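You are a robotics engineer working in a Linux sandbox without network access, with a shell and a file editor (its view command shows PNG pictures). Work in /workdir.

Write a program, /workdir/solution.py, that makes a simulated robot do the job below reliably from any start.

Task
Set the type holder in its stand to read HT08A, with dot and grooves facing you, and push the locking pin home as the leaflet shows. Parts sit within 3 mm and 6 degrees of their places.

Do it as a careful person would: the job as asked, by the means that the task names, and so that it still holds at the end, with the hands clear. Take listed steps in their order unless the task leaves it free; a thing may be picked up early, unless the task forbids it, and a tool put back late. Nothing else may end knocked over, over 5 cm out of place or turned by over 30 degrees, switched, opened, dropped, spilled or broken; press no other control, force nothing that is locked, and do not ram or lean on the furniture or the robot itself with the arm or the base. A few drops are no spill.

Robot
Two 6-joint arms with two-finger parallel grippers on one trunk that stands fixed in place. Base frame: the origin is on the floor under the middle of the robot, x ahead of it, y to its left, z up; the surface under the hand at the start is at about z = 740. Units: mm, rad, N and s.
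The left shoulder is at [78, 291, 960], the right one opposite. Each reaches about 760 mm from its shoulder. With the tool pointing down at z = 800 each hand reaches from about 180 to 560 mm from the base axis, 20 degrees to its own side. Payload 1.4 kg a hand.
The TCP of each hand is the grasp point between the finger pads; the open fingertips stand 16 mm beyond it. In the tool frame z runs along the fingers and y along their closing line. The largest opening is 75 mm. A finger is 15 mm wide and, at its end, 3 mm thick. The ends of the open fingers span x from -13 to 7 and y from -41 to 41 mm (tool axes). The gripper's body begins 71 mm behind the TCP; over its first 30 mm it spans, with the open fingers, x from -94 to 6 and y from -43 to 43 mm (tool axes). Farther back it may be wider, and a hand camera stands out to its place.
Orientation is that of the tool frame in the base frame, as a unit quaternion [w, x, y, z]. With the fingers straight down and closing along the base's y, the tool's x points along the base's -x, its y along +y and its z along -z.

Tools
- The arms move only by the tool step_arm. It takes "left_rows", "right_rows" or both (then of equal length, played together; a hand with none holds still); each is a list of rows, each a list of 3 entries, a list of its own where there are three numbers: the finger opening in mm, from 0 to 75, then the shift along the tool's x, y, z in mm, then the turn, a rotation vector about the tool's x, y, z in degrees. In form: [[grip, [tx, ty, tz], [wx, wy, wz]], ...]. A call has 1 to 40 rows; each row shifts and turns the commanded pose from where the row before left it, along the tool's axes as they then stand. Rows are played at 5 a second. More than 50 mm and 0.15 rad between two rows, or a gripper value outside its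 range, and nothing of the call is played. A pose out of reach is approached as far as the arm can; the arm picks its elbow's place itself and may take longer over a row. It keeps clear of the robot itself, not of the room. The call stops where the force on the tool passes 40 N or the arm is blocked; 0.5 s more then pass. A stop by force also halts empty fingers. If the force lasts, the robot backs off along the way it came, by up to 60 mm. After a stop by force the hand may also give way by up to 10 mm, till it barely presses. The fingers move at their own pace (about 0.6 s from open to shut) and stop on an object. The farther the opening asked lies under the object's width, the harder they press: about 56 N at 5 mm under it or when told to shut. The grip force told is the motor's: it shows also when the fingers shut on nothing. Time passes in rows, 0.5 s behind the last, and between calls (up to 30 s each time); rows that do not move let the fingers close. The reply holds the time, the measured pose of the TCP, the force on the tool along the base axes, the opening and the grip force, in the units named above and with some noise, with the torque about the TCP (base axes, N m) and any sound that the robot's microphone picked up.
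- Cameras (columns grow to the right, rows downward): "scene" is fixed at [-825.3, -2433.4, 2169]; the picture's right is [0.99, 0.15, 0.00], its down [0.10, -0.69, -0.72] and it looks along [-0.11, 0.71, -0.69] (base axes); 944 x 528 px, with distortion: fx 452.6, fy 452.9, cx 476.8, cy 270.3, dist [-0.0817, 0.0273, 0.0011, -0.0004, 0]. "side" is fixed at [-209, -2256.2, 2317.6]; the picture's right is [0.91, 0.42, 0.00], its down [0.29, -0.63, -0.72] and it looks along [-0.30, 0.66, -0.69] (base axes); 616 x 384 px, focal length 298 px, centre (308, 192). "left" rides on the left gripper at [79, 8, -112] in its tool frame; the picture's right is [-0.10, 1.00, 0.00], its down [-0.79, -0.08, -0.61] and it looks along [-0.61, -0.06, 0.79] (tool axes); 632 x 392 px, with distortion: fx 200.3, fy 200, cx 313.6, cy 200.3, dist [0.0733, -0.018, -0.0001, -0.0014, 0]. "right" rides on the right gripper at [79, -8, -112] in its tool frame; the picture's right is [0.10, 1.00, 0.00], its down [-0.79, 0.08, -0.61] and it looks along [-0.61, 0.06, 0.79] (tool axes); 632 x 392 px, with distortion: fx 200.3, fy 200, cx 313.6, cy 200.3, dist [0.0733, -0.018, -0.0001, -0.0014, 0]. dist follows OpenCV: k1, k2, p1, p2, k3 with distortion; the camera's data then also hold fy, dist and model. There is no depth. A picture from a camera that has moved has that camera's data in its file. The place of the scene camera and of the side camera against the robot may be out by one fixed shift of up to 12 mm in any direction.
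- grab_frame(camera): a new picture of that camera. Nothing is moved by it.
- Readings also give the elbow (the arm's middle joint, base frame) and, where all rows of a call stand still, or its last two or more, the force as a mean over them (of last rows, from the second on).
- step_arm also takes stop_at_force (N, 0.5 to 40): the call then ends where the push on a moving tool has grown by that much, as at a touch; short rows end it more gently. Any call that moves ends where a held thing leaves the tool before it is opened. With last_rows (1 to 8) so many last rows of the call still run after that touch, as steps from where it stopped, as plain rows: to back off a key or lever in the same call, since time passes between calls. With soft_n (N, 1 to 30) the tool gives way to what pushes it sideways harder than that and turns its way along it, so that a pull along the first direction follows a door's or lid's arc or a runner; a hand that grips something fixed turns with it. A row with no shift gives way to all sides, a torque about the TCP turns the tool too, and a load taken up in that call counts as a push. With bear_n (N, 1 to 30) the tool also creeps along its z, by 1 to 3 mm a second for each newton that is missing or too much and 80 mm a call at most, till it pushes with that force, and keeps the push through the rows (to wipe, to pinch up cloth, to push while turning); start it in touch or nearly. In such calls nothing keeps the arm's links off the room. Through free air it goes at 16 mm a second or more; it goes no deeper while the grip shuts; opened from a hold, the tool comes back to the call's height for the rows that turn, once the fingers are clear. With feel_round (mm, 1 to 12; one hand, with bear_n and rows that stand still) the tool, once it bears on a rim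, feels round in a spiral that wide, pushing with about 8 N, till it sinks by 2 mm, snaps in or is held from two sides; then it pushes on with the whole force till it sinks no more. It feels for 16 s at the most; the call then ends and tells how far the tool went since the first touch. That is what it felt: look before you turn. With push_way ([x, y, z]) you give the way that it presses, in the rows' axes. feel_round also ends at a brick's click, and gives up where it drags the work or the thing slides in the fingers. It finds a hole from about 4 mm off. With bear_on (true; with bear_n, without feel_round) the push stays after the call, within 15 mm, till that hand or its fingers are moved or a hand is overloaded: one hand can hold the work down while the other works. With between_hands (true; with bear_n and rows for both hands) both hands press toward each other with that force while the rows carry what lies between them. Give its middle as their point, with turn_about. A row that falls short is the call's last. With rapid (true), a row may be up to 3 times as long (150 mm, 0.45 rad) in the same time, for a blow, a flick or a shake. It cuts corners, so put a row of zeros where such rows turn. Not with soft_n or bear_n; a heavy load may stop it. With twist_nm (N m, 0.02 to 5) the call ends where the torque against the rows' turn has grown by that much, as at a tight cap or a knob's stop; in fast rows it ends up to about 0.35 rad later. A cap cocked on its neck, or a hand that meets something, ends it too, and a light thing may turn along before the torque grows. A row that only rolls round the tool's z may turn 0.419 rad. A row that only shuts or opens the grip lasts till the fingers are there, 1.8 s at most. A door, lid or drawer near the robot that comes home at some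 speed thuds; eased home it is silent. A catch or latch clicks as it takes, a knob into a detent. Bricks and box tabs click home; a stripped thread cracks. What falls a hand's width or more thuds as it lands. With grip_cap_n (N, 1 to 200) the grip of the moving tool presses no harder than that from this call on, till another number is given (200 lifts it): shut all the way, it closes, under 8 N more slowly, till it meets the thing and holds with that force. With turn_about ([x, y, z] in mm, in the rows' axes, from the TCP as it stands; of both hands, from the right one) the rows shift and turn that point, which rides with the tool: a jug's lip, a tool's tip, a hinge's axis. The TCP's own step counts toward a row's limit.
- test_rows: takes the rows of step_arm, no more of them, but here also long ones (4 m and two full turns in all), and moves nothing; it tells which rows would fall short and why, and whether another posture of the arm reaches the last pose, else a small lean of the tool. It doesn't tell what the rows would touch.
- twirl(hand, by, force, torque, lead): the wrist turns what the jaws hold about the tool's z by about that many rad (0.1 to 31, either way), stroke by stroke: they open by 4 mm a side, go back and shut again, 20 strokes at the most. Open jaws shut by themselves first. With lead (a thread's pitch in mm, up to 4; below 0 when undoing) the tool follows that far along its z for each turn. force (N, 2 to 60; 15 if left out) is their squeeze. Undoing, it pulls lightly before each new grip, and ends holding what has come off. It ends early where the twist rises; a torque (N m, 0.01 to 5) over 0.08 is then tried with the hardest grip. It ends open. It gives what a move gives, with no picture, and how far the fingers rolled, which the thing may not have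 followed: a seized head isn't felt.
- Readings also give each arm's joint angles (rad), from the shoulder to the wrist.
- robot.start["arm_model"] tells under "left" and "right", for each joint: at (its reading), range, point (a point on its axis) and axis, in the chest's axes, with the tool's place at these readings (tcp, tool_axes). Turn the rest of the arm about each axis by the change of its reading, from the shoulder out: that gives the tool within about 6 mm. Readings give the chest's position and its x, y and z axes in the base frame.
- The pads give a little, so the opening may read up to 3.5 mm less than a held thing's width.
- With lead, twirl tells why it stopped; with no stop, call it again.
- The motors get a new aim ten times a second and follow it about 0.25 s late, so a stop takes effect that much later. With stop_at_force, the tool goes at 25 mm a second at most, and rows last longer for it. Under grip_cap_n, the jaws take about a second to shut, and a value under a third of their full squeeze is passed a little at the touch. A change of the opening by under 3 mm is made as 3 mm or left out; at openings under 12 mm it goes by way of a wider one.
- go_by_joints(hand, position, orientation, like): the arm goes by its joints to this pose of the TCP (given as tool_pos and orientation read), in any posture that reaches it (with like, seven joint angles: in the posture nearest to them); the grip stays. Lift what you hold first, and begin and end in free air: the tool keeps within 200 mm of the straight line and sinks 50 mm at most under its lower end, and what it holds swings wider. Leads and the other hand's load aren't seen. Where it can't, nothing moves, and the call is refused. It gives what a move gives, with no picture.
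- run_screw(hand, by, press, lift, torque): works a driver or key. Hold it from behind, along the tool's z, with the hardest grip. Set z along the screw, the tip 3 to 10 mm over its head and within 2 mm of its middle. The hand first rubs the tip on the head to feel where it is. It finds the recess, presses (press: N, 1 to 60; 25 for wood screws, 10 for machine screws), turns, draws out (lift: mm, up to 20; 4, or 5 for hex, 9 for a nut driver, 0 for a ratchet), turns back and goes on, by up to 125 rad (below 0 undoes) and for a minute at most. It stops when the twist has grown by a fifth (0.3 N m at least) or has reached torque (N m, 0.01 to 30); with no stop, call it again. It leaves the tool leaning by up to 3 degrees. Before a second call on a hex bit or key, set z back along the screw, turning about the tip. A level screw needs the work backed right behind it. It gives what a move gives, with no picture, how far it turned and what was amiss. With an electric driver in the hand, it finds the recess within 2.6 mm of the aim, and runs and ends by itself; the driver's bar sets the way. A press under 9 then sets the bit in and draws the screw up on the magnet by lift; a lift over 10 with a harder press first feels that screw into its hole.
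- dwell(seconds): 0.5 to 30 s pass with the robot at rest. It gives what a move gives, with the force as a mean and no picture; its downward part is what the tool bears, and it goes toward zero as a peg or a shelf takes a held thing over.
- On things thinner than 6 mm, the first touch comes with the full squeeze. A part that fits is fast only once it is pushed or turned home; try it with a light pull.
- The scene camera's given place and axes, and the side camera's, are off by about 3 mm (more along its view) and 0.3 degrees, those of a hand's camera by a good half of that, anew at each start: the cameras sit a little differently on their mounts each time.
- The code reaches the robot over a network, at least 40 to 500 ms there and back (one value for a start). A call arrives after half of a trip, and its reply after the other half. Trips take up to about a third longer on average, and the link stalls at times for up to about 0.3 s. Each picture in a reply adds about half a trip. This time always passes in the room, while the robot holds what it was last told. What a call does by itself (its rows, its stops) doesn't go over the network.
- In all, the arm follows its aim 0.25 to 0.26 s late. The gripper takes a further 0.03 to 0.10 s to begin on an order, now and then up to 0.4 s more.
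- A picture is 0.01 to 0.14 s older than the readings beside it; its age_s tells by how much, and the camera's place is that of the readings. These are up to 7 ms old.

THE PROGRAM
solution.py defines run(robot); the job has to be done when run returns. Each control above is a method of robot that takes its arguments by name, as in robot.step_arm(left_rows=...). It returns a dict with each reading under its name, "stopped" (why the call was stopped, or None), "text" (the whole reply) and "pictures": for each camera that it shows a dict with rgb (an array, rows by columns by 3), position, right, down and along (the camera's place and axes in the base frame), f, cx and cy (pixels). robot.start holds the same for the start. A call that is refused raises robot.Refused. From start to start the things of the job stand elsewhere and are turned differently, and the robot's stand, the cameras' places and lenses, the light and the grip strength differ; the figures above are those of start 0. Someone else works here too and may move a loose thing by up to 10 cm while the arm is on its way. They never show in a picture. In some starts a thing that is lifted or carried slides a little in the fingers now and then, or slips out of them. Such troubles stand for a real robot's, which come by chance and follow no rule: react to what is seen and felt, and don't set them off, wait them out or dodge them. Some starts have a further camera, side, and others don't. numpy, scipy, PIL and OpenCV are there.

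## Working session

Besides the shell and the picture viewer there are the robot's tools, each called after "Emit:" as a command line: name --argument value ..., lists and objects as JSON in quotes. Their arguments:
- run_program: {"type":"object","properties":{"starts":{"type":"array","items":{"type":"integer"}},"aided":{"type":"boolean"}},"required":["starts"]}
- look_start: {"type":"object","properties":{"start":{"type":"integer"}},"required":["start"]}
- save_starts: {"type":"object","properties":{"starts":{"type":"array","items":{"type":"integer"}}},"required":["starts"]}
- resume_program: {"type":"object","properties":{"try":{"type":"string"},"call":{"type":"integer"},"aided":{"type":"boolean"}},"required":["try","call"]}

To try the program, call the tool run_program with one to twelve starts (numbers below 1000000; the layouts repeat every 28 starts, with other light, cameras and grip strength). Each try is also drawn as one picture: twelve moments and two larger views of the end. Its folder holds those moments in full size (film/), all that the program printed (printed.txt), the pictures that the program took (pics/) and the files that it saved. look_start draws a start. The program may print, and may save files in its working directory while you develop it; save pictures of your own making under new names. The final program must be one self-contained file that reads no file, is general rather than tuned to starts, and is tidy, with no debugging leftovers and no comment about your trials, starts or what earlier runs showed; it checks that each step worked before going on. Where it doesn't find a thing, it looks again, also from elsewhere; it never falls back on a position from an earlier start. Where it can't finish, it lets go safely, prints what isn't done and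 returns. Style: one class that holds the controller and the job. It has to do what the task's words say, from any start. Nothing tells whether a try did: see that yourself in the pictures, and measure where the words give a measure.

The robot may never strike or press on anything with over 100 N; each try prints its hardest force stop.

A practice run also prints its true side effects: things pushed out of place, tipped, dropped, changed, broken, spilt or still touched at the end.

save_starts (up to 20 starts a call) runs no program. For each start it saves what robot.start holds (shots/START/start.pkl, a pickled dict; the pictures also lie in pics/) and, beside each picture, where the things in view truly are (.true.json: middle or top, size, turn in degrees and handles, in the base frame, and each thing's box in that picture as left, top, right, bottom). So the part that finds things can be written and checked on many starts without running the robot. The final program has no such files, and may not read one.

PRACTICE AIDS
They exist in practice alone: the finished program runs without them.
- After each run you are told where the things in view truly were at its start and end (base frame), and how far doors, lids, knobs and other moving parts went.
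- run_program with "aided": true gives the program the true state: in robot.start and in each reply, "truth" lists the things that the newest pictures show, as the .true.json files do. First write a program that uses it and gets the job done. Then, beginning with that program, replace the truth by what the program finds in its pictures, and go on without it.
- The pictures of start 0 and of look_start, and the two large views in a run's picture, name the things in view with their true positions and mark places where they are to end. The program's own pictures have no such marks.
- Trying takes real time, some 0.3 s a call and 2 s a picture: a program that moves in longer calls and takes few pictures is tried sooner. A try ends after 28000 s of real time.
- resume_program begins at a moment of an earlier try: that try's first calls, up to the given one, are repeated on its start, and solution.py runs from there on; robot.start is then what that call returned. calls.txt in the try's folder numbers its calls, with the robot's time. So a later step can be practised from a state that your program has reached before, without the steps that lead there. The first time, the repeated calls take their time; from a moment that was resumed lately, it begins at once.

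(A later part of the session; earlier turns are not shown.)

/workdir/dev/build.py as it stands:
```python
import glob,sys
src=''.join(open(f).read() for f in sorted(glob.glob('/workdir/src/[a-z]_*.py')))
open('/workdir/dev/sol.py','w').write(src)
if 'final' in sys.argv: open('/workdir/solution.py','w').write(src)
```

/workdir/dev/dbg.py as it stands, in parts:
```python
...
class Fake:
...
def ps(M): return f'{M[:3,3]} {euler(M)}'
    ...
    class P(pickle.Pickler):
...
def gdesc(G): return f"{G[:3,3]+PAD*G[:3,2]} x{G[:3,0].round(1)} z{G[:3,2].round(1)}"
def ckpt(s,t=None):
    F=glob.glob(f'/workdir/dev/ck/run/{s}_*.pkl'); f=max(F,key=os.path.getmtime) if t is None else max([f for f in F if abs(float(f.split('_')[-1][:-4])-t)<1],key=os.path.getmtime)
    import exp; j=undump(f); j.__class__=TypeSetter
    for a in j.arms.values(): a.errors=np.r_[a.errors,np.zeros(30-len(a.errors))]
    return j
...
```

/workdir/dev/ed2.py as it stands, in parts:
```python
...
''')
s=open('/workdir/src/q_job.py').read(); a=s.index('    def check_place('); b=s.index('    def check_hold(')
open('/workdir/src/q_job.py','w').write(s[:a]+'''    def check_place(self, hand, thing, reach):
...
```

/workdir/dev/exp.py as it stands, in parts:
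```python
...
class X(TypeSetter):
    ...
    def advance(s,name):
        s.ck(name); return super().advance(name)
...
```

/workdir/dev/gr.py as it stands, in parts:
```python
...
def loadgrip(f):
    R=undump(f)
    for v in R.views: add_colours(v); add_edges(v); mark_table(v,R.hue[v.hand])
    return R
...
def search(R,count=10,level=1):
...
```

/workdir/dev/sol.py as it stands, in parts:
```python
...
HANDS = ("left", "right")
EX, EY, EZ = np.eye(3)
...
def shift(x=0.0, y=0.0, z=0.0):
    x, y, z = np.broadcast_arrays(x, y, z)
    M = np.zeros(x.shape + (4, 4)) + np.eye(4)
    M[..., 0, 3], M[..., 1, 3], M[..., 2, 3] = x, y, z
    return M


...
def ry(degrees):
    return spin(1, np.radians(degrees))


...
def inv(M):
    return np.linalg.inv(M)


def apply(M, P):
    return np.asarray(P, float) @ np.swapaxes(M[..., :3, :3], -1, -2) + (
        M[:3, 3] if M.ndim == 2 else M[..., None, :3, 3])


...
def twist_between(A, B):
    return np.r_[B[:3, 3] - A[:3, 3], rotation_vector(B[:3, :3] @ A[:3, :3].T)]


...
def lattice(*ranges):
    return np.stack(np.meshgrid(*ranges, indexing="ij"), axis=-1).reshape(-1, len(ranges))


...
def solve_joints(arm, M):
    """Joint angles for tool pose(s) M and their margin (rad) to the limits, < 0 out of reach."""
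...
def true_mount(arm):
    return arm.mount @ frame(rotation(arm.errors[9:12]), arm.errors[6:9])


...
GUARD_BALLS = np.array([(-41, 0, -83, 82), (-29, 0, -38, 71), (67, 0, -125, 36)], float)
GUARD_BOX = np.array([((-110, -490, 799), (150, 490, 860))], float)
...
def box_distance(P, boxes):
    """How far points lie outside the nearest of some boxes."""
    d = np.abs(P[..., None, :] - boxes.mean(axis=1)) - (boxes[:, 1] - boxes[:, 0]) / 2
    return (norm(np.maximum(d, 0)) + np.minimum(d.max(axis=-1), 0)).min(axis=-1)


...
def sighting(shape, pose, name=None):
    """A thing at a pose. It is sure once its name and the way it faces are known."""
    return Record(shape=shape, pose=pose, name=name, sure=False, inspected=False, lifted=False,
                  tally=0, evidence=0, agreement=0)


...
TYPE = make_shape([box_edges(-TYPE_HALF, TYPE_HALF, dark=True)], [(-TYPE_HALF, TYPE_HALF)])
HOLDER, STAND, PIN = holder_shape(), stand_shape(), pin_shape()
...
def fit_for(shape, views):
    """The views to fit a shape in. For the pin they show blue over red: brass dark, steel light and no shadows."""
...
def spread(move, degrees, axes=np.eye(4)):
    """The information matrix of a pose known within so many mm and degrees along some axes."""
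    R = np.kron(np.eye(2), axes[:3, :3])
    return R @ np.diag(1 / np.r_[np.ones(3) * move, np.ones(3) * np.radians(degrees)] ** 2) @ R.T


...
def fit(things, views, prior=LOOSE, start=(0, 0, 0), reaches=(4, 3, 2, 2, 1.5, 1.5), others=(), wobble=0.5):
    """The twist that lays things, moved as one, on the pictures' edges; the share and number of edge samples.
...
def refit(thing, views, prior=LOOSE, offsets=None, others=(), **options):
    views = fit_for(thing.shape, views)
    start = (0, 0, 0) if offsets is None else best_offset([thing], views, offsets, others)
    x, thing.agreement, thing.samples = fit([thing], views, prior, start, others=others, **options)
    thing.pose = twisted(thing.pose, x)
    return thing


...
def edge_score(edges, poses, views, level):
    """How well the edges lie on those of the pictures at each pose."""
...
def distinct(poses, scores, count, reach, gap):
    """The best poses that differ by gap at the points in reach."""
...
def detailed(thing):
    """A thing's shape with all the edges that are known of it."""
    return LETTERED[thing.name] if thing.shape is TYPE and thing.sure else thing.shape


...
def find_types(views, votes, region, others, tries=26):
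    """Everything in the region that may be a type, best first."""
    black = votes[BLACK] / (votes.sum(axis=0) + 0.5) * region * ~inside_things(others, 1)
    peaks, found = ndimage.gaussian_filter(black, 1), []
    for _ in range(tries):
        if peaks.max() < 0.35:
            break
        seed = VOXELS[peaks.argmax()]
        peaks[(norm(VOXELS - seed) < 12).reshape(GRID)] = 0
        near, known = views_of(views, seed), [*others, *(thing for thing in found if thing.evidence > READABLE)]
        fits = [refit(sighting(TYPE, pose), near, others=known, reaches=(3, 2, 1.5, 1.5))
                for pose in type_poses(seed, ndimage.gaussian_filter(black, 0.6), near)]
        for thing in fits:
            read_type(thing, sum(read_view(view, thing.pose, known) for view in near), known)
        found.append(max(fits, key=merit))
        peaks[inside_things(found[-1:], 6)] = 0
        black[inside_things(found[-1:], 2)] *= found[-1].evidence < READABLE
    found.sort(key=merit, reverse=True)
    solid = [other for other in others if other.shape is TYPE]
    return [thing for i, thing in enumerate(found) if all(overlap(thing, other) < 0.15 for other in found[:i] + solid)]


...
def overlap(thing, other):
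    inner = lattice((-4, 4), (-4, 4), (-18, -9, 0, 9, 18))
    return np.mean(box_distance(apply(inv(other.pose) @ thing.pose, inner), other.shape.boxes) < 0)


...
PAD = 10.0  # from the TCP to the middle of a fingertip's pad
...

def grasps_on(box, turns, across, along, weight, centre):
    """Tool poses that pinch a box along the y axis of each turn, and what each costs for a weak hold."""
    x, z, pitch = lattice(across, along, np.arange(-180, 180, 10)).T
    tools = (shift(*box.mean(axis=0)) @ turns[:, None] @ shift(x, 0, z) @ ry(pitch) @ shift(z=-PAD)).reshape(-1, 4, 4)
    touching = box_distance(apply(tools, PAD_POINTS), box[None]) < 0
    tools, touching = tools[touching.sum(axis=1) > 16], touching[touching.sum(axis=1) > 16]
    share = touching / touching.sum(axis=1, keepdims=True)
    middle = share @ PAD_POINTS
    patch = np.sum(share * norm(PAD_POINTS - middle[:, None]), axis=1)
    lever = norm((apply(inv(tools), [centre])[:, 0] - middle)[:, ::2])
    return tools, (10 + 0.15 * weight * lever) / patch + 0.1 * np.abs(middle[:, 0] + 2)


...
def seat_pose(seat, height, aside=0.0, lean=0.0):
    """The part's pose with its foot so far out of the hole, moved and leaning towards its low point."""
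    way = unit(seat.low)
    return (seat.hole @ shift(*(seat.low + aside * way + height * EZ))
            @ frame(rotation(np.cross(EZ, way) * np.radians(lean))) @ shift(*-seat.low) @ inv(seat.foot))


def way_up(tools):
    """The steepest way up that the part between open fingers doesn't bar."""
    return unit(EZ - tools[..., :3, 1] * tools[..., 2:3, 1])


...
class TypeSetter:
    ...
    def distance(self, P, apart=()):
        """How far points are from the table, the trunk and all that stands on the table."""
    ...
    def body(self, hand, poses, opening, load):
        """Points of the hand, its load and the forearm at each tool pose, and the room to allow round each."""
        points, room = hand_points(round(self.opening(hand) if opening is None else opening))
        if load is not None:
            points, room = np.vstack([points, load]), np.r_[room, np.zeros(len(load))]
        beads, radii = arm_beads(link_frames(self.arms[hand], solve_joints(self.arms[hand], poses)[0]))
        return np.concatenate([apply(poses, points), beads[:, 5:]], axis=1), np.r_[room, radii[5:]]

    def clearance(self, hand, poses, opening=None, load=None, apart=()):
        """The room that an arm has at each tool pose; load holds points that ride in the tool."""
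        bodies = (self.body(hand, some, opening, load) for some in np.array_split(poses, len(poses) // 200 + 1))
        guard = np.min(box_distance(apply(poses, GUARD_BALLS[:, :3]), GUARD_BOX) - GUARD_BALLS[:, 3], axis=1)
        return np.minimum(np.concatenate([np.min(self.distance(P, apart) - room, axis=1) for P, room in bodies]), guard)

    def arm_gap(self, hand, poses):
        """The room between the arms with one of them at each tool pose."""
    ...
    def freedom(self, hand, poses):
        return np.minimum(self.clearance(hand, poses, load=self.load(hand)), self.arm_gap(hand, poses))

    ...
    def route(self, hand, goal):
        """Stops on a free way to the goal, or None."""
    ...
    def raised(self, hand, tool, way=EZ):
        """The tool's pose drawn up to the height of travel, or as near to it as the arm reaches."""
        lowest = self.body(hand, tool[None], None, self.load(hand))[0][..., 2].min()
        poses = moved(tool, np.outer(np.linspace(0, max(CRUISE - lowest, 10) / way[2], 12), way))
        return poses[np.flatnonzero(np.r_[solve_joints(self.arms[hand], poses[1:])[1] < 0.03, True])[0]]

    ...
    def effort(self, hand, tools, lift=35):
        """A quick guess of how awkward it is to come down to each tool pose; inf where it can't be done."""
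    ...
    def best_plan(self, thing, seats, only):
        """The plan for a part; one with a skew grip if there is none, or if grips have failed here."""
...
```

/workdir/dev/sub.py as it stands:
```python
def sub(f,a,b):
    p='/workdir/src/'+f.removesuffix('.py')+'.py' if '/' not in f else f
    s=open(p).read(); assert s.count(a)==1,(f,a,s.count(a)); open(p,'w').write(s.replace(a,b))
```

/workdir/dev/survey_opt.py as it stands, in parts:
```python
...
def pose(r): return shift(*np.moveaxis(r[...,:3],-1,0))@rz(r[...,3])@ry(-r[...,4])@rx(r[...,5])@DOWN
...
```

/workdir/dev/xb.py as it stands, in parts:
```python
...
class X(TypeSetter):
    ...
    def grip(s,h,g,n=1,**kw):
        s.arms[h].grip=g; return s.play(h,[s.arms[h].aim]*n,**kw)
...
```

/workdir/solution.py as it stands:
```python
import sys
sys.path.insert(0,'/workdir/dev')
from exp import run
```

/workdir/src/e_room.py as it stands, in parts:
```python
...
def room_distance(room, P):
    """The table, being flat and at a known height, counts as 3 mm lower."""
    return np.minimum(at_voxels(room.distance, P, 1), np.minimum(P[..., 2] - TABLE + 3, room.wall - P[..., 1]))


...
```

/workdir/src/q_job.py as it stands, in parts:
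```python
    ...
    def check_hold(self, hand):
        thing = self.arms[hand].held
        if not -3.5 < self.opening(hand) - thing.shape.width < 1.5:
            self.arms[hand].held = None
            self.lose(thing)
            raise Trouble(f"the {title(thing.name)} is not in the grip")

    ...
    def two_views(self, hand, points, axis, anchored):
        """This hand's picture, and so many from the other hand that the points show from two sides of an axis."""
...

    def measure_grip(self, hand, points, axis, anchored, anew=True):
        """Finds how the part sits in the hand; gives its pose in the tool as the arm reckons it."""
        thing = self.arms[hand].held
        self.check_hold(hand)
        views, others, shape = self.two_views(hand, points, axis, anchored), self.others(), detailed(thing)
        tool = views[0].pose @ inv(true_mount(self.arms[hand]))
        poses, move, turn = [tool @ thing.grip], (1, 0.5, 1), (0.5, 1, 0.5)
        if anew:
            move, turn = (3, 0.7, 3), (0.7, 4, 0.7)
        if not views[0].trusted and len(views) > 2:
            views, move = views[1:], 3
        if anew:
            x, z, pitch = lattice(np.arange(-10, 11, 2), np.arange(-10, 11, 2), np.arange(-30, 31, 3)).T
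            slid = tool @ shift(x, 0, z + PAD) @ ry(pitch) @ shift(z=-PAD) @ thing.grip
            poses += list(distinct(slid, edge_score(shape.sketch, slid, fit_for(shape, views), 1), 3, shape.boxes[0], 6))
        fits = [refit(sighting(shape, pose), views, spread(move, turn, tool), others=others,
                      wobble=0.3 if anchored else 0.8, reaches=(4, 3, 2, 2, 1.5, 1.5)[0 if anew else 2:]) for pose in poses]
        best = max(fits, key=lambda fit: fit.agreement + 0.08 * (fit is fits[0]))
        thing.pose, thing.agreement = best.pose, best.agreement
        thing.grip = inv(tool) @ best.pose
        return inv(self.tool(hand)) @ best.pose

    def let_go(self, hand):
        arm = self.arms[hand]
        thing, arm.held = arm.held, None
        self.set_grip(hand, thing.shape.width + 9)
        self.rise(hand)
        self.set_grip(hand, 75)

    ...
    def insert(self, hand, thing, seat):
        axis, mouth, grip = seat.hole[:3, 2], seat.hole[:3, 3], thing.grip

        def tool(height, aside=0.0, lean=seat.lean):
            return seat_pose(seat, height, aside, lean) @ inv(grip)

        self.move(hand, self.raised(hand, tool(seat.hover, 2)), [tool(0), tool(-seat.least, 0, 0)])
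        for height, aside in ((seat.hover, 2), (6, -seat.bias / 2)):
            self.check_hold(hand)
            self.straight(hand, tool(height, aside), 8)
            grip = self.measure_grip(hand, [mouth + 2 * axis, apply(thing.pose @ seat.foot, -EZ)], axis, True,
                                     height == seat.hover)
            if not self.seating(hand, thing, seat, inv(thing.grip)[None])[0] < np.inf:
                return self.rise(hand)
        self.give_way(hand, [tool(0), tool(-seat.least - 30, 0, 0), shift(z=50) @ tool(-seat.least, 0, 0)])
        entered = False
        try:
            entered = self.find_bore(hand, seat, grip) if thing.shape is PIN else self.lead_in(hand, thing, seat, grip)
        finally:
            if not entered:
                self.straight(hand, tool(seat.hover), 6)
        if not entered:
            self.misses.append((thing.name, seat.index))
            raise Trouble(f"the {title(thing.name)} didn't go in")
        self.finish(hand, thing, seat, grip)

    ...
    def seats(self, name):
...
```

View /workdir/pics/m.png

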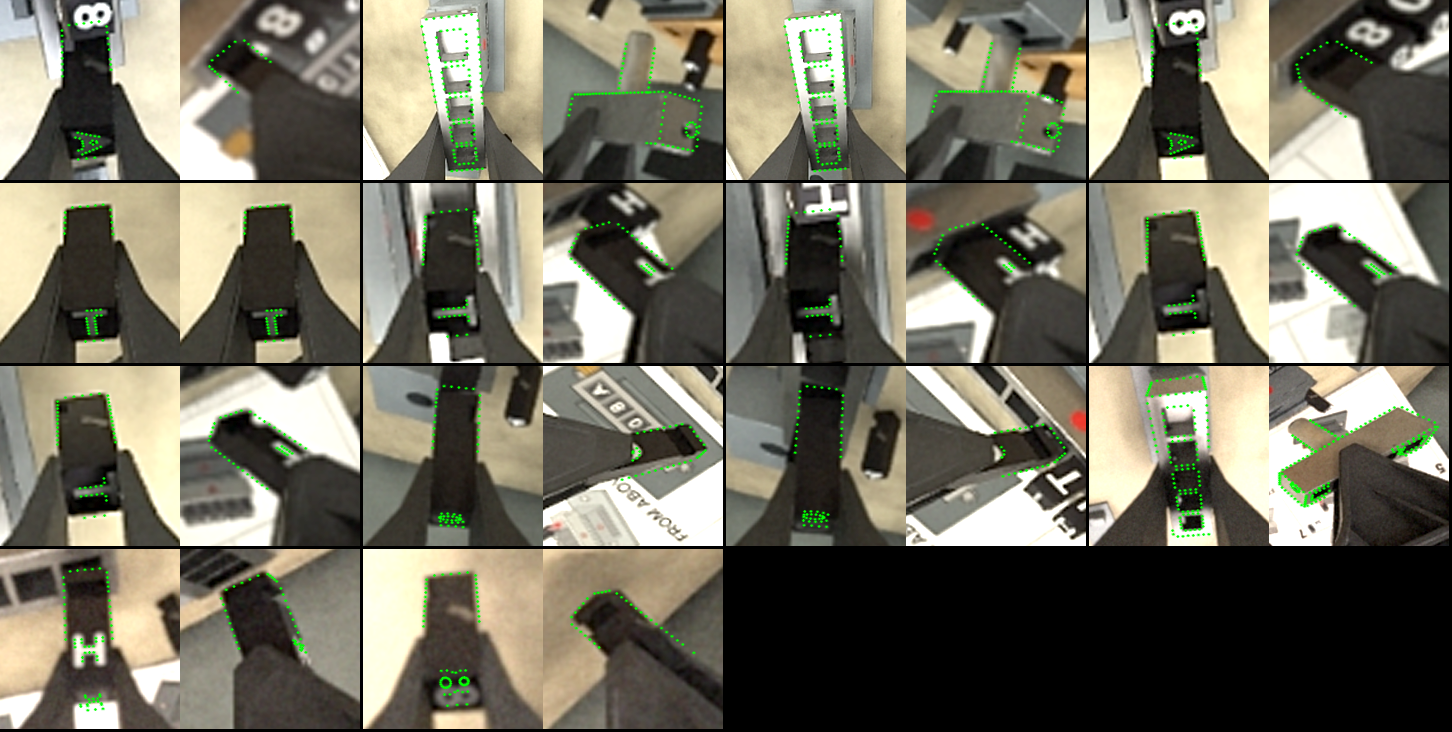

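```bash
cd /workdir; ./L 5 | grep -v BENCH | sed -n '/CK 0/,/CK 8/p' | cut -c1-200 | head -9; cat src/c_hand.py | sed -n 1,88p
```

```text
[637 t1380] == CK 0
[637 t1380] plan 0 right c6.6 o30 [ 3. -0. 11.] x[ 0.9 -0.  -0.5] z[-0.5  0.  -0.9] low [7.0 -7.0 0.0]
[640 t1392]   place m72 [0.6 -0.4 0.4 0.2 -0.1 0.1] a0.77 n94 [0.2 -1.4 -0.2 -0.1 -0.3 -0.5]
[642 t1395]   place m37 [0.4 0.1 0.4 -0.0 -0.1 0.2] a0.76 n94 [0.4 -0.5 -0.4 -0.1 -0.2 0.2]
[653 t1421]   grip w13.2 a0.40 anch 0.58/52 0.70/74 slip [-0.9 -0.8 -0.1 0.0 -1.3 0.1] corr [0.9 -0.7 -2.4 -0.5 -0.5 0.3]
[656 t1424]   grip w13.2 a0.36 anch 0.49/47 0.69/75 slip [-0.3 -0.1 0.3 0.0 -0.7 0.0] corr [1.9 -0.5 -2.5 -0.4 -0.4 0.3]
[698 t1513]   grip w13.2 a0.36 anch 0.49/48 0.69/76 slip [-0.1 0.0 0.5 -0.0 -0.1 0.1] corr [1.7 0.4 -1.7 -0.6 -0.3 0.2]
[740 t1603]   grip w13.2 a0.44 anch 0.55/50 0.70/76 slip [-0.2 0.1 0.4 -0.1 0.4 0.1] corr [1.8 0.7 -1.7 -0.3 -0.6 0.4]
[780 t1688]   grip w13.2 a0.34 anch 0.51/48 0.70/75 slip [0.0 0.1 0.4 0.1 0.5 -0.0] corr [1.2 -0.1 -1.8 -0.1 -0.5 0.3]


# ---------------------------------------------------------------- the hand's own shape

# A finger from tip to root: z, far edge in x, thickness (tool frame, mm).
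FINGER = np.array([(15, -7, 3), (0, -20, 5.5), (-13, -33, 8), (-32, -56, 16), (-42, -87, 20),
                   (-53, -96, 25), (-70, -96, 25)])
FINGER_BACK = 7.0
HAND_BOXES = [((-95, -44, -101), (7, 44, -68)), ((-80, -36, -145), (-8, 36, -101)),
              ((-8, -24, -135), (70, 24, -112)), ((64, -30, -146), (101, 30, -101)),
              ((-82, -40, -205), (-6, 40, -145))]
HAND_OUTLINE = np.array([((-96, -62, -205), (7, 62, -32)), ((-56, -54, -32), (7, 54, 15)),
                         ((7, -30, -146), (101, 30, -101))], float)
TRUNK = np.array([((-110, -490, 830), (150, 490, 902)), ((-110, -40, 900), (-20, 40, 1500)),
                  ((20, 250, 900), (130, 350, 1020)), ((20, -350, 900), (130, -250, 1020))], float)
# The robot's own guard keeps about these balls on the hand (centre, radius) out of this box.
GUARD_BALLS = np.array([(-41, 0, -83, 82), (-29, 0, -38, 71), (67, 0, -125, 36)], float)
GUARD_BOX = np.array([((-110, -490, 799), (150, 490, 860))], float)


def spaced(a, b, gap):
    return np.linspace(a, b, max(2, int(np.ceil(np.max(np.abs(np.subtract(b, a))) / gap)) + 1))


def box_skin(low, high, gap):
    P = np.stack(np.meshgrid(*[spaced(a, b, gap) for a, b in zip(low, high)]), axis=-1).reshape(-1, 3)
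    return P[np.any((P == low) | (P == high), axis=1)]


@lru_cache(maxsize=None)
def hand_pieces(opening, gap=10.0):
    """Points on the convex pieces of a hand."""
    pieces = []
    for side in (-1, 1):
        for a, b in zip(FINGER, FINGER[1:]):
            fine = gap * (0.6 if b[0] > -20 else 1.2)
            pieces.append(np.array([(x, side * (opening / 2 + y), z)
                                    for z, edge, thick in spaced(a, b, 1.5 * fine)
                                    for x in spaced(edge, FINGER_BACK, fine) for y in (0, thick)]))
    return pieces + [box_skin(low, high, 1.6 * gap) for low, high in HAND_BOXES]


@lru_cache(maxsize=None)
def hand_points(opening):
    """Points on a hand and the room to allow round each."""
    P = np.unique(np.vstack(hand_pieces(opening, 9.0)[:4] + hand_pieces(opening, 9.0)[6:10]
                            + hand_pieces(opening, 14.0)[4:6] + hand_pieces(opening, 14.0)[10:]), axis=0)
    return P, np.interp(P[:, 2], (-70, -10, 5), (7, 2, 0))


def box_distance(P, boxes):
    """How far points lie outside the nearest of some boxes."""
    d = np.abs(P[..., None, :] - boxes.mean(axis=1)) - (boxes[:, 1] - boxes[:, 0]) / 2
    return (norm(np.maximum(d, 0)) + np.minimum(d.max(axis=-1), 0)).min(axis=-1)


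def fill_hull(mask, uv):
    uv = uv[uv[:, 0] > -900]
    if len(uv) > 2:
        cv2.fillConvexPoly(mask, cv2.convexHull(np.round(uv).astype(np.int32)), 1)


def own_hand_mask(lens, mount, opening):
    mask = np.zeros(lens.size[::-1], np.uint8)
    for piece in hand_pieces(opening, 7.0)[:-3]:
        fill_hull(mask, to_pixels(lens, apply(inv(mount), piece)))
    return dilate(mask, 5)


def arm_beads(frames):
    """Centres and radii of balls that cover an arm from the shoulder to the wrist."""
    p = frames[..., :3, 3]
    t = np.linspace(0, 1, 6)[:, None]
    beads = [p[..., i, None, :] * (1 - t) + p[..., i + 1, None, :] * t for i in (1, 2)]
    return np.concatenate(beads + [p[..., 4:5, :]], axis=-2), np.r_[[50.0] * 6, 62, 60, 55, 50, 45, 42, 45]


def other_arm_mask(view, frames, opening):
    mask = np.zeros(view.lens.size[::-1], np.uint8)
    for piece in hand_pieces(round(opening)):
        fill_hull(mask, project(view, apply(frames[6], piece)))
    ball = unit(box_skin((-1, -1, -1), (1, 1, 1), 0.5))
    for centre, radius in zip(*arm_beads(frames)):
        fill_hull(mask, project(view, centre + radius * ball))
    return dilate(mask, 5)


# ---------------------------------------------------------------- colours
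```

```bash
cd /workdir; cat > dev/todo.py <<'E'
import exp; exp.KEEP=True
X.lead_in=lambda *a: 1/0
j.advance('T')
E
```

```text
(no output)
```

Emit:
resume_program --try "061_start14" --call 143

```text
start 14: the program ran to its end; ended at 303 s after 23 calls; force stops 0; side effects: type t is still touched; picture: runs/063_start14/film.png
truly, at the start (base frame, mm): type holder middle [551.0, 281.0, 773.0], turned -112.0 degrees; figure eight type middle [572.0, 180.0, 761.0], turned -5.0 degrees; letter a type middle [399.0, 73.0, 758.0], turned 57.0 degrees; letter h type middle [460.0, 277.0, 761.0], turned 95.0 degrees; figure zero type middle [467.0, -35.0, 747.0], turned 81.0 degrees; letter t type middle [547.0, 66.0, 761.0], turned 34.0 degrees; locking pin middle [252.0, 151.0, 745.0], turned -47.0 degrees; letter x type middle [317.0, 77.0, 767.0], turned -90.0 degrees; letter v type middle [317.0, 169.0, 767.0], turned -90.0 degrees; pin rest middle [350.0, -95.0, 752.0], turned -90.0 degrees; type block middle [340.0, 100.0, 748.0], turned -90.0 degrees; letter m type middle [363.0, 123.0, 767.0], turned -90.0 degrees; holder block middle [500.0, 200.0, 759.0], turned -90.0 degrees; medium collet middle [315.0, -265.0, 760.0], turned -90.0 degrees; chuck body middle [405.0, -268.0, 779.0], turned -90.0 degrees; chuck body middle [475.0, -268.0, 779.0], turned -90.0 degrees
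truly, at the end (base frame, mm): type holder middle [470.0, 50.0, 784.0], turned -89.0 degrees; figure eight type middle [572.0, 180.0, 761.0], turned -5.0 degrees; letter a type middle [399.0, 73.0, 758.0], turned 57.0 degrees; letter h type middle [470.0, 84.0, 818.0], turned -90.0 degrees; figure zero type middle [467.0, -35.0, 747.0], turned 81.0 degrees; letter t type middle [466.0, 63.0, 871.0], turned -90.0 degrees; locking pin middle [252.0, 151.0, 745.0], turned -47.0 degrees; letter x type middle [317.0, 77.0, 767.0], turned -90.0 degrees; pin rest middle [350.0, -95.0, 752.0], turned -90.0 degrees; letter m type middle [363.0, 123.0, 767.0], turned -90.0 degrees; type block middle [340.0, 100.0, 748.0], turned -90.0 degrees; holder block middle [500.0, 200.0, 759.0], turned -90.0 degrees; letter v type middle [317.0, 169.0, 767.0], turned -90.0 degrees; leaflet middle [709.0, 50.0, 873.0], turned -90.0 degrees; medium collet middle [315.0, -265.0, 760.0], turned -90.0 degrees; chuck body middle [405.0, -268.0, 779.0], turned -90.0 degrees
```

```bash
cd /workdir/dev; ../L 14 | grep grip | cut -c1-170; python3 - <<'E'
from gr import *
for f in sorted(glob.glob('/workdir/runs/063*/*grip.pkl')):
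  R=loadgrip(f); F,t=search(R); T=R.things[0]; tool=T.pose@inv(T.grip)
  for x in sorted(F,key=lambda x:-x.agreement)[:6]: print(round(x.first,2),round(x.agreement,2),x.stain,twist_between(inv(tool)@T.pose,inv(tool)@x.pose)*[1,1,1,57,57,57])
  print()
E
```

```text
[162 t298]   grip w13.0 a0.69 anch 0.67/137 0.62/109 slip [-2.0 0.1 -0.2 0.2 1.7 -0.2] corr [1.6 1.3 -2.3 0.7 -0.5 -0.3]
[165 t300]   grip w13.0 a0.65 anch 0.61/106 0.61/110 slip [0.2 0.1 -0.3 -0.0 0.2 -0.1] corr [1.1 0.5 -1.5 0.6 -0.6 -0.3]
    entered = self.find_bore(hand, seat, grip) if thing.shape is PIN else self.lead_in(hand, thing, seat, grip)
0.69 0.68 [0. 0.] [-0.08 -0.01  0.05  0.07 -0.38 -0.02]
0.68 0.68 [0. 0.] [-0.09 -0.02  0.04 -0.07 -0.48 -0.14]
0.53 0.53 [0. 0.] [-2.62 -0.29  0.57 -0.64 10.61  0.41]
0.53 0.52 [0.   0.21] [ 2.13 -0.07  5.26 -0.12  4.89  0.11]
0.52 0.51 [0.  0.2] [ 2.2  -0.06  5.15 -0.13  4.25  0.06]
0.45 0.46 [0.   0.33] [ 1.31 -0.03  3.35 -0.12 17.59  0.39]

0.67 0.67 [0. 0.] [ 0.19  0.03  0.45 -0.09  2.29 -0.12]
0.51 0.52 [0. 0.] [ 1.14 -0.05  3.04  0.04 -2.99 -0.06]
0.51 0.51 [0. 0.] [ 1.89 -0.17  5.66 -0.13  4.93 -0.11]
0.47 0.48 [0. 0.] [ 3.99 -0.11  9.16 -0.13  3.18 -0.42]
0.47 0.48 [0. 0.] [ 1.58 -0.21  5.76 -0.17  0.69 -0.24]
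0.44 0.46 [0.   0.52] [ 2.79 -0.13  8.21  0.49 -7.69  0.03]
```

```bash
cd /workdir; python3 - <<'E'
import sys; sys.path.insert(0,'dev')
from sub import sub
s=open('src/q_job.py').read()
a=s.index('    def measure_grip'); b=s.index('    def let_go')
s=s[:a]+'''    def measure_grip(self, hand, points, axis, anchored, again=False):
        """Finds how the part sits in the hand; gives its pose in the tool as the arm reckons it."""
        thing = self.arms[hand].held
        self.check_hold(hand)
        views, others, shape = self.two_views(hand, points, axis, anchored), self.others(), detailed(thing)
        tool, blind = views[0].pose @ inv(true_mount(self.arms[hand])), not views[0].trusted and len(views) > 2
        views = views[blind:]

        def fitted(pose, move, turn, *rounds):
            seen = sighting(shape, pose)
            for reaches in rounds:
                refit(seen, views, spread(3 if blind else move, turn, tool), others=others, reaches=reaches,
                      wobble=0.3 if anchored else 0.8)
            return seen

        slid = SLIDES @ thing.grip
        slid = tool @ slid[box_distance(apply(inv(slid), [PAD * EZ])[:, 0], shape.boxes) < 7]
        poses = distinct(slid, edge_score(shape.sketch, slid, fit_for(shape, views), 1), 10, shape.boxes[0], 5)
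        fits = [fitted(pose, (3, 0.7, 3), (0.7, 4, 0.7), (4, 3, 2, 2, 1.5), (2, 1.5, 1.5))
                for pose in [tool @ thing.grip, *poses]]
        if again:
            fits[0] = fitted(tool @ thing.grip, (1, 0.5, 1), (0.5, 1, 0.5), (2, 2, 1.5, 1.5))
        best = max(fits, key=lambda fit: fit.agreement + (0.16 if again else 0.05) * (fit is fits[0]))
        thing.pose, thing.agreement = best.pose, best.agreement
        thing.grip = inv(tool) @ best.pose
        return inv(self.tool(hand)) @ best.pose

'''+s[b:]
s=s.replace("height == seat.hover)","height < seat.hover)")
open('src/q_job.py','w').write(s)
sub('g_hold','''

def grasps_on(''','''SLIDES = (shift(*lattice(range(-12, 13, 2), [0], range(-14, 27, 2)).T)[:, None] @ shift(z=PAD) @ ry(range(-33, 34, 3))
          @ shift(z=-PAD)).reshape(-1, 4, 4)  # how a part may shift between the fingers


def grasps_on(''')
sub('f_read','''    solid = [other for other in others if other.shape is TYPE]
    return [thing for i, thing in enumerate(found) if all(overlap(thing, other) < 0.15 for other in found[:i] + solid)]''','''    solid = [other for other in others if other.shape is TYPE or other.shape is HOLDER]
    return [thing for i, thing in enumerate(found)
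            if all(overlap(thing, other) < (0.15 if other.shape is TYPE else 0.5) for other in found[:i] + solid)]''')
E
python3 dev/build.py; cd dev; cat > tmp1.py <<'E'
from dbg import *
j=ckpt(7,932); T=j.parts['pin']; H0=j.parts['holder'].pose; G=PIN.grasps
print(len(G),[gdesc(g) for g in G[np.argsort(PIN.costs)[:3]]])
for seat in j.seats('pin'):
  for h in HANDS:
    st=[seat_pose(seat,x) for x in (seat.hover,-1,-seat.least)]
    E=np.array([j.effort(h,s@G,0) for s in st]); M=np.array([solve_joints(j.arms[h],s@G)[1] for s in st]); tl=np.degrees(np.arccos(-(st[0]@G)[:,2,2]))
    ok=np.isfinite(E).all(0); k=np.argmax(M.min(0)-(tl>62))
    print(h,np.isfinite(E).sum(1),ok.sum(),'best margin',M[:,k],'tilt',tl[k],gdesc(G[k]),solve_joints(j.arms[h],st[2]@G[k])[0])
    if ok.any():
        room=np.array([j.clearance(h,s@G[ok],18,apart=[T]) for s in st]); b=room.min(0).argmax(); print('   room',room[:,b],gdesc(G[ok][b]),(room.min(0)>1).sum())
print(j.arms['right'].limits,j.arms['right'].links)
E
python3 tmp1.py
```

```text
1944 ['[ 6.   -1.37  3.76] x[-0.9  0.1 -0.3] z[-0.3 -0.3  0.9]', '[6.   1.37 3.76] x[-0.9 -0.1 -0.3] z[-0.3  0.3  0.9]', '[ 6.   -0.68  1.88] x[-0.9  0.2 -0.5] z[-0.5 -0.3  0.8]']
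left [ 84 141 225] 84 best margin [0.81 0.88 0.81] tilt 43.922238235586384 [ 6.   -1.37  3.76] x[-0.8  0.2 -0.6] z[ 0.6  0.3 -0.7] [-0.28  0.78  1.31  0.52  0.57  1.25]
   room [55.41 55.41  0.22] [12.   -1.37  3.76] x[-0.9  0.1 -0.3] z[ 0.3  0.3 -0.9] 0
right [156 126  36] 36 best margin [0.84 0.86 0.68] tilt 53.0648041999537 [12.   -1.37  3.76] x[ 0.6  0.3 -0.7] z[-0.8  0.2 -0.6] [ 0.55  1.03  0.93  0.4  -0.57 -0.95]
   room [ 7.71 17.05  0.88] [12.   -1.37  3.76] x[ 0.9  0.2 -0.5] z[-0.5  0.3 -0.8] 0
left [18 42 90] 18 best margin [0.51 0.56 0.51] tilt 59.84777886607784 [6. 0. 0.] x[-0.5  0.3 -0.8] z[ 0.9  0.2 -0.5] [-0.15  1.07  0.85  0.96  1.02  1.27]
   room [-17.28 -17.28  -9.93] [6. 0. 0.] x[-0.6  0.3 -0.7] z[ 0.8  0.2 -0.6] 0
right [66 45  9] 9 best margin [0.55 0.54 0.25] tilt 60.152992890103036 [12. -0.  0.] x[ 0.5  0.3 -0.8] z[-0.9  0.2 -0.5] [ 0.47  1.27  0.5   0.7  -0.88 -0.78]
   room [-9.   -9.    4.17] [12. -0.  0.] x[ 0.5  0.3 -0.8] z[-0.9  0.2 -0.5] 0
left [174 249 367] 174 best margin [0.97 0.96 0.84] tilt 44.124484790532094 [12.   -1.37  3.76] x[-0.9  0.1 -0.3] z[ 0.3  0.3 -0.9] [-0.47  0.69  1.59  0.09  0.03  1.22]
   room [33.51 55.38  5.  ] [12.  0.  0.] x[-1. -0.  0.] z[-0.   0.3 -0.9] 13
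right [264 234  98] 98 best margin [0.86 0.89 0.96] tilt 54.357584877400825 [ 6.   -1.37  3.76] x[ 0.8  0.2 -0.6] z[-0.6  0.3 -0.7] [ 0.67  0.95  1.21  0.06 -0.2  -1.07]
   room [ 7.71 17.05  0.88] [12. -0.  4.] x[ 0.9 -0.  -0.5] z[-0.5  0.  -0.9] 0
[[-2.58  3.02]
 [-1.54  2.06]
 [-0.21  2.81]
 [-1.3   1.78]
 [-1.54  1.54]
 [-2.06  2.06]] [[  60.   -300.    960.  ]
 [  20.01    0.      0.  ]
 [   0.      0.    263.95]
 [   0.      0.    252.27]
 [   0.      0.     74.02]
 [   0.      0.      0.  ]
 [  44.07   -0.04  166.31]]
```

```bash
cd /workdir/dev; cat > tmp1.py <<'E'
from dbg import *
for s,t in ((7,932),(6,1183),(8,None)):
  j=ckpt(s,t); T=j.parts['pin']; G=PIN.grasps; h='right'
  for seat in j.seats('pin')[::2]:
    st=[seat_pose(seat,x) for x in (seat.hover,-1,-seat.least)]
    ok=np.isfinite([j.effort(h,p@G,0) for p in st]).all(0)
    room=np.array([j.clearance(h,p@G[ok],18,apart=[T]) for p in st]); 
    for b in np.argsort(-room.min(0))[:2]:
        g=G[ok][b]; P,r=j.body(h,(st[2]@g)[None],18,None); d=j.distance(P,[T])-r; k=d[0].argmin()
        print(s,room[:,b],gdesc(g),'tool pt',apply(inv(st[2]@g),P[0,k]),'holder pt',apply(inv(j.parts['holder'].pose),P[0,k]),'room',room_distance(j.room,P[0,k][None]), 'n',(room.min(0)>1).sum())
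E
python3 tmp1.py; sed -n '/^def map_room/,$p' ../src/e_room.py
```

```text
7 [ 7.71 17.05  0.88] [12.   -1.37  3.76] x[ 0.9  0.2 -0.5] z[-0.5  0.3 -0.8] tool pt [-26.5  -15.75  -6.5 ] holder pt [44.3  -3.99 24.32] room [102.29] n 0
7 [ 8.21 15.04  0.78] [12. -0.  0.] x[ 0.9  0.2 -0.5] z[-0.5  0.3 -0.8] tool pt [-26.5  -15.75  -6.5 ] holder pt [44.3  -2.62 20.57] room [98.54] n 0
7 [ 7.71 17.05  0.88] [12. -0.  4.] x[ 0.9 -0.  -0.5] z[-0.5  0.  -0.9] tool pt [-26.5  -15.75  -6.5 ] holder pt [44.3  -3.99 24.32] room [102.29] n 0
7 [ 8.21 15.04  0.78] [12. -0.  0.] x[ 0.9 -0.  -0.5] z[-0.5  0.  -0.9] tool pt [-26.5  -15.75  -6.5 ] holder pt [44.3  -2.62 20.57] room [98.54] n 0
6 [ 9.96 15.91  1.19] [12. -0.  2.] x[ 0.9 -0.  -0.5] z[-0.5  0.  -0.9] tool pt [-26.5  -9.   -6.5] holder pt [44.3   1.   18.84] room [96.66] n 4
6 [11.94 17.43  1.18] [12. -0.  4.] x[ 0.9 -0.  -0.5] z[-0.5  0.  -0.9] tool pt [-26.5  -9.   -6.5] holder pt [44.3   1.   20.84] room [98.66] n 4
6 [ 9.96 15.91  1.19] [12.    0.68  1.88] x[ 0.9 -0.2 -0.5] z[-0.5 -0.3 -0.8] tool pt [-26.5  -9.   -6.5] holder pt [44.3   1.   18.84] room [96.66] n 2
6 [11.94 17.43  1.18] [12.    1.37  3.76] x[ 0.9 -0.2 -0.5] z[-0.5 -0.3 -0.8] tool pt [-26.5  -9.   -6.5] holder pt [44.3   1.   20.84] room [98.66] n 2
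8 [ 9.46 15.94  1.53] [12. -0.  4.] x[ 0.9 -0.  -0.5] z[-0.5  0.  -0.9] tool pt [-26.5  -9.   -6.5] holder pt [44.3   1.   20.84] room [99.6] n 2
8 [ 7.46 14.48  1.36] [12. -0.  2.] x[ 0.9 -0.  -0.5] z[-0.5  0.  -0.9] tool pt [-33.  -9. -13.] holder pt [41.92  1.   27.72] room [106.49] n 2
8 [ 9.46 15.94  1.53] [12.    1.37  3.76] x[ 0.9 -0.2 -0.5] z[-0.5 -0.3 -0.8] tool pt [-26.5  -9.   -6.5] holder pt [44.3   1.   20.84] room [99.6] n 2
8 [ 7.46 14.48  1.36] [12.    0.68  1.88] x[ 0.9 -0.2 -0.5] z[-0.5 -0.3 -0.8] tool pt [-33.  -9. -13.] holder pt [41.92  1.   27.72] room [106.49] n 2
def map_room(views, things, stand):
    """What is in the way besides the known things: low clutter, the leaflets and the wall."""
    solid, extent = hull(vote(views, things))
    filled = (solid > 0.83) | inside_things(things, 0)
    layers = np.argmax(np.pad(np.cumsum(np.where(filled, 1, -1.5), axis=2), ((0, 0), (0, 0), (1, 0))), axis=2)
    x, y, _ = np.moveaxis(VOXELS.reshape(GRID + (3,))[..., 0, :], 2, 0)
    free = extent & (layers < 3)
    wall = np.median(np.max(y * free, axis=1)[free.any(axis=1)])
    front = np.median(x[free.argmax(axis=0), 0][free.any(axis=0)])
    before_table = (np.cumsum(free, axis=0) == 0) & (x < front + 25)
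    layers[before_table | (y > wall - 12) | inside_things(things, 6).any(axis=2)] = 0
    unseen_top, behind_stand = layers == GRID[2], x > stand.pose[0, 3] + 90
    leaflets = 3 + LEAFLET_SLOPE * np.cumsum(unseen_top & behind_stand, axis=0)
    least = np.where(behind_stand & (y > stand.pose[1, 3] - 240), 0, GRID[2] + 3)
    layers = np.where(unseen_top, np.maximum(leaflets, least), layers)
    return clear_room(Record(layers=layers, wall=wall, table=erode(extent & ~before_table, 3) > 0), ())


def clear_room(room, things):
    """Takes out of the map what has turned out to be these things."""
    room.layers = ndimage.grey_opening(room.layers * ~inside_things(things, 8).any(axis=2), 2)
    distance = CELL * (ndimage.distance_transform_edt(np.arange(52) >= room.layers[..., None]) - 0.5)
    room.distance = distance.astype(np.float32)
    return room


def room_distance(room, P):
    """The table, being flat and at a known height, counts as 3 mm lower."""
    return np.minimum(at_voxels(room.distance, P, 1), np.minimum(P[..., 2] - TABLE + 3, room.wall - P[..., 1]))


# ---------------------------------------------------------------- searching for the parts

def edge_score(edges, poses, views, level):
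    """How well the edges lie on those of the pictures at each pose."""
    poses, edges = poses.astype(np.float32), edges.astype(np.float32)
    total, count = np.zeros(len(poses)), np.zeros(len(poses))
    for view in views:
        near = np.flatnonzero(lookup(view.clear, project(view, poses[:, :3, 3]))
                              * (norm(poses[:, :3, 3] - view.pose[:3, 3]) < 450))
        if len(near):
            seen = inv(view.pose).astype(np.float32) @ poses[near]
            uv = to_pixels(view.lens, apply(seen, edges[:, 0]))
            along = doubled(to_pixels(view.lens, apply(seen, edges[:, 0] + edges[:, 1])) - uv)
            shown = facing(edges, -np.einsum("nji,nj->ni", seen[:, :3, :3], seen[:, :3, 3])) * lookup(view.clear, uv)
            total[near] += np.sum(np.sum(sample(view.fields[level], uv) * along, axis=2) * shown, axis=1)
            count[near] += shown.sum(axis=1)
    return total / (count + 0.4 * len(edges))


def distinct(poses, scores, count, reach, gap):
    """The best poses that differ by gap at the points in reach."""
    order = np.argsort(-scores)[:200 * count]
    marks, kept = apply(poses[order], reach).reshape(len(order), -1), []
    open_ = np.ones(len(order), bool)
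    while open_.any() and len(kept) < count:
        kept.append(open_.argmax())
        open_ &= norm(marks - marks[kept[-1]]) > gap
    return poses[order[kept]]


def climb(edges, poses, views, rounds, turning=(1, 1, 1), tries=40):
    """Shakes each pose towards a better score, by (mm, degrees, blur level) a round."""
    random = np.random.default_rng(0)
    for move, degrees, level in rounds:
        x = random.normal(size=(len(poses), tries, 6)) * np.r_[[move] * 3, np.radians(degrees) * np.array(turning)]
        x[:, 0] = 0
        shaken = np.repeat(poses[:, None], tries, axis=1)
        shaken[..., :3, 3] += x[..., :3]
        shaken[..., :3, :3] = (Rotation.from_rotvec(x[..., 3:].reshape(-1, 3)).as_matrix()
                               .reshape(x.shape[:2] + (3, 3)) @ shaken[..., :3, :3])
        scores = edge_score(edges, shaken.reshape(-1, 4, 4), views, level).reshape(-1, tries)
        poses = shaken[np.arange(len(poses)), scores.argmax(axis=1)]
    return poses, scores.max(axis=1)


def pointing(step, lowest=0, highest=90):
    """Frames whose x axes cover a band of the sphere, with their y axes level."""
    return np.concatenate([rz(np.linspace(0, 360, max(1, round(360 * np.cos(np.radians(up)) / step)), endpoint=False))
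                           @ ry(-up) for up in np.arange(lowest, highest + 1, step)])


def views_of(views, point, reach=450):
    return [view for view in views
            if norm(view.pose[:3, 3] - point) < reach and lookup(view.clear, project(view, point[None]))[0]]


def sunk(thing, others):
    """How deep a thing's pose puts it into the table or into other things."""
    P = apply(thing.pose, thing.shape.skin)
    return max([TABLE - P[:, 2].min()] + [-box_distance(apply(inv(o.pose), P), o.shape.boxes).min() for o in others])


def come_to_rest(thing, views, others):
    """Lays a part that is nearly flat on the table or on another thing exactly there; gives whether it is."""
    up = max(np.vstack([thing.pose[:3, :3].T, -thing.pose[:3, :3].T]), key=lambda axis: axis[2])
    pose = twisted(thing.pose, np.r_[0, 0, 0, np.cross(up, EZ)])
    lowest, steps = apply(pose, thing.shape.skin)[:, 2].min(), np.arange(7, -7, -0.25)
    plumb = np.r_[apply(pose, thing.shape.centre)[:2], lowest] + np.outer(steps, EZ)
    solid = plumb[:, 2] < TABLE
    for other in others:
        solid |= box_distance(apply(inv(other.pose), plumb), other.shape.boxes) < 0
    if up[2] < 0.96 or solid.argmax() == 0:
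        return False
    flat = refit(sighting(detailed(thing), shift(z=steps[solid.argmax()]) @ pose), views_of(views, pose[:3, 3]), RESTING,
                 others=others, reaches=(3, 2, 1.5, 1.5))
    if flat.agreement < thing.agreement - 0.1:
        return False
    thing.pose = flat.pose
    return True


def best_fit(shape, poses, views, prior=LOOSE, others=()):
    fits = [refit(sighting(shape, pose), views_of(views, pose[:3, 3]), prior, others=others,
                  reaches=(3, 2, 2, 1.5, 1.5)) for pose in poses]
    for thing in fits:
        thing.agreement -= 0.04 * max(sunk(thing, others) - 3.5, 0)
    return max(fits, key=lambda thing: (thing.agreement - 0.33) * np.sqrt(thing.samples), default=None)


def find_fixture(shape, views, solid, extent, turn, others=()):
    """Finds a thing that stands on the table, turned by up to so many degrees from facing the robot."""
    low, high = max(shape.boxes, key=lambda box: box[1, 2] * np.prod(box[1] - box[0]))
    inner = (low + high) / 2 + (high - low) * lattice((-0.35, 0, 0.35), (-0.3, 0.3), (-0.2, 0.25))
    places = shift(*VOXELS.reshape(GRID + (3,))[extent, 0, :2].T, TABLE) @ rz(-90)
    places = places[np.sum(at_voxels(solid * ~inside_things(others, 0), apply(places, inner)) < 0.6, axis=1) < 2]
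    if not len(places):
        return None
    poses = (places[:, None] @ rz(np.arange(-turn, turn + 1, 5))).reshape(-1, 4, 4)
    poses = distinct(poses, edge_score(shape.edges[::6], poses, views, 1), 8, np.zeros((1, 3)), 10)
    poses, scores = climb(shape.edges[::2], poses, views, [(1.5, 2, 1), (1, 1, 0), (0.5, 0.5, 0)], (0, 0, 1))
    return best_fit(shape, poses[np.argsort(-scores)[:3]], views, spread(3, (0.2, 0.2, 5)), others)


def line_field(views, where):
    """For each voxel a matrix T, such that d T d tells how well the views show an edge along d."""
    field, count = np.zeros((len(VOXELS), 3, 3), np.float32), np.full(len(VOXELS), 1, np.float32)
    for view in views:
        voxels = voxel_pixels(view)[0]
        voxels = voxels[where.ravel()[voxels]]
        uv = project(view, VOXELS[voxels])
        J = np.stack([project(view, VOXELS[voxels] + d) - uv for d in np.eye(3)], axis=2)
        J /= norm(J.reshape(-1, 6))[:, None, None] / np.sqrt(2) + 1e-6
        c, s = sample(view.fields[1], uv).T
        field[voxels] += np.swapaxes(J, 1, 2) @ np.moveaxis([[c, s], [s, -c]], 2, 0) @ J
        count[voxels] += 1
    return field.reshape(-1, 9) / count[:, None]


def voxel_steps(P):
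    return np.round(P / CELL).astype(int) @ [GRID[1] * GRID[2], GRID[2], 1]


def red_dot(pose, views, others):
    """Evidence that the holder's dot is where this pose has it; below 0 if it is seen not to be."""
    dot, evidence = apply(pose, lattice((-2, 2), [-13.5], (-13, -9))), 0.0
    for view in views:
        toward = view.pose[:3, 3] - dot[0]
        weight = np.clip(-2 * unit(toward) @ pose[:3, 1] - 0.3, 0, 1) * in_sight(view, dot, others).all()
        warm = sample(view.hue[..., 0], project(view, np.vstack([dot, dot + 14 * pose[:3, 0], dot - 14 * pose[:3, 0]])))
        evidence += weight * (norm(toward) < 450) * np.clip(4 * (warm[:4].mean() - np.median(warm[4:])) - 0.8, -0.5, 1)
    return evidence


def turn_to_dot(holder, views, others):
    poses = [holder.pose, holder.pose @ rz(180)]
    evidence = [red_dot(pose, views, others) for pose in poses]
    holder.pose, holder.sure = poses[np.argmax(evidence)], abs(evidence[0] - evidence[1]) > 0.45
    return holder


def find_holder(views, solid, extent, others):
    solid = np.clip((solid - 0.5) / 0.3, 0, 1) * ~inside_things(others, 1) * extent[..., None]
    core = ndimage.uniform_filter(solid, 5)
    field = line_field(views, ndimage.maximum_filter(core, 9) > 0.5)
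    core = core.ravel()
    centres = np.flatnonzero((core > 0.55) & (VOXELS[:, 2] > TABLE + 11) & (VOXELS[:, 2] < TABLE + 68))
    rolls, rails = rx(np.arange(0, 90, 15)), lattice(np.linspace(-40, 40, 7), (-13.5, 13.5), (-13.5, 13.5))
    poses, merits = [np.zeros((0, 4, 4))], []
    for axis in pointing(7):
        d = axis[:3, 0]
        full = centres[(np.abs(VOXELS[centres, 2] - TABLE - 45) < 41 - 40 * d[2]) | (d[2] > 0.9)]
        full = full[core.take(full[:, None] + voxel_steps(np.outer((-34, -17, 17, 34), d)), mode="clip").min(axis=1) > 0.5]
        lines = field @ np.outer(d, d).ravel().astype(np.float32)
        merit = lines.take(full[:, None, None] + voxel_steps(apply(axis @ rolls, rails)), mode="clip").mean(axis=2)
        order = np.argsort(-merit.max(axis=1))
        best = order[np.unique(np.round(VOXELS[full[order], :2] / 24) @ [100, 1], return_index=True)[1]]
        poses.append(shift(*VOXELS[full[best]].T) @ axis @ rolls[merit[best].argmax(axis=1)])
        merits += list(merit[best].max(axis=1))
    if not merits:
        return []
    poses, merits = np.concatenate(poses), np.array(merits)
    cells = np.round(poses[:, :2, 3] / 60) @ [100, 1]
    poses = np.concatenate([distinct(poses[cells == cell], merits[cells == cell], 4, np.outer((-40, 40), EX), 16)
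                            for cell in np.unique(cells) if merits[cells == cell].max() > 0.45 * merits.max()])
    prism = box_edges(-HEAD_HALF, HEAD_HALF, gap=13)
    poses, scores = climb(prism, poses, views, [(2, 4, 1), (1.5, 3, 1), (1, 2, 1), (1, 2, 0), (0.6, 1, 0)])
    poses = distinct(poses, scores, 20, np.outer((-40, 40), EX), 6)
    poses = (poses[:, None] @ rx(np.arange(0, 360, 90)) @ shift(z=13.5)).reshape(-1, 4, 4)
    poses = poses[apply(poses, HOLDER.skin)[..., 2].min(axis=1) > TABLE - 9]
    poses = poses[np.argsort(-edge_score(HOLDER.edges, poses, views, 0))[:8]]
    poses, scores = climb(HOLDER.edges[::2], poses, views, [(1.5, 1.5, 0), (0.7, 0.7, 0)])
    holder = best_fit(HOLDER, poses[np.argsort(-scores)[:5]], views, others=others)
    holder.name = "holder"
    return [turn_to_dot(holder, views, others)]


def find_pin(views, votes, extent, others):
    brass = ndimage.gaussian_filter(votes[BRASS] / (votes.sum(axis=0) + 1), 0.7) * extent[..., None]
    brass[inside_things(others, 2)] = 0
    found = []
    for _ in range(3):
        if brass.max() < 0.12:
            break
        head = VOXELS[brass.argmax()]
        brass[(norm(VOXELS - head) < 25).reshape(GRID)] = 0
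        poses = shift(*head) @ pointing(3, -30, 30) @ shift(-PIN_HEAD / 2)
        rod = edge((-84, 0, 0), (-1, 0, 0), EZ, -EZ, gap=5)
        poses = poses[apply(poses, rod[:1, 0])[:, 0, 2] > TABLE - 4]
        poses = distinct(poses, edge_score(rod, poses, views, 1), 3, rod[:1, 0], 12)
        poses, _ = climb(rod, poses, views, [(1.5, 1.5, 1), (1, 1, 1)])
        found.append(best_fit(PIN, poses, views, others=others))
        found[-1].name, found[-1].sure = "pin", True
    return sorted(found, key=lambda thing: thing.agreement)[-1:]
```

```bash
cd /workdir/dev; cat > tmp1.py <<'E'
from dbg import *
j=ckpt(6,1097); T=j.parts['pin']; print(ps(T.pose)); st=j.best_plan(T,j.seats('pin'),None); h=st.hand
tool=T.pose@st.grasp; goal=j.raised(h,tool,way_up(tool)); print(ps(tool),ps(goal),ps(j.tool(h)),ps(j.tool('left')))
print(j.freedom(h,np.array([j.tool(h),goal,tool])),j.arm_gap(h,[goal]),j.clearance(h,np.array([goal,tool]),30,apart=[T]),solve_joints(j.arms[h],np.array([goal,tool])))
print(j.route(h,goal) is not None)
P,r=j.body(h,goal[None],None,None); d=j.distance(P)-r; k=d[0].argmin(); print(P[0,k],d[0,k],apply(inv(goal),P[0,k]))
print(box_distance(apply(goal,GUARD_BALLS[:,:3]),GUARD_BOX)-GUARD_BALLS[:,3])
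E
python3 tmp1.py
```

```text
[240.   248.02 747.66] [  0.   -2.9 -90. ]
[240.   231.58 759.16] [180.   27.1 -90. ] [240.   231.58 841.54] [180.   27.1 -90. ] [ 309.67 -370.41  950.09] [-179.95   -0.28  179.88] [238.54 246.   841.08] [-179.28    2.35   90.06]
[  57.21 -106.17  -96.54] [-106.17] [23.43  5.62] (array([[ 1.22,  1.01,  0.66,  1.03, -0.16, -0.31],
       [ 1.22,  1.11,  0.8 ,  0.79, -0.16, -0.31]]), array([0.41, 0.55]))
True
[177.5  193.46 900.67] 20.5 [  7.   62.5 -70. ]
[34.58 23.43 73.46]
```

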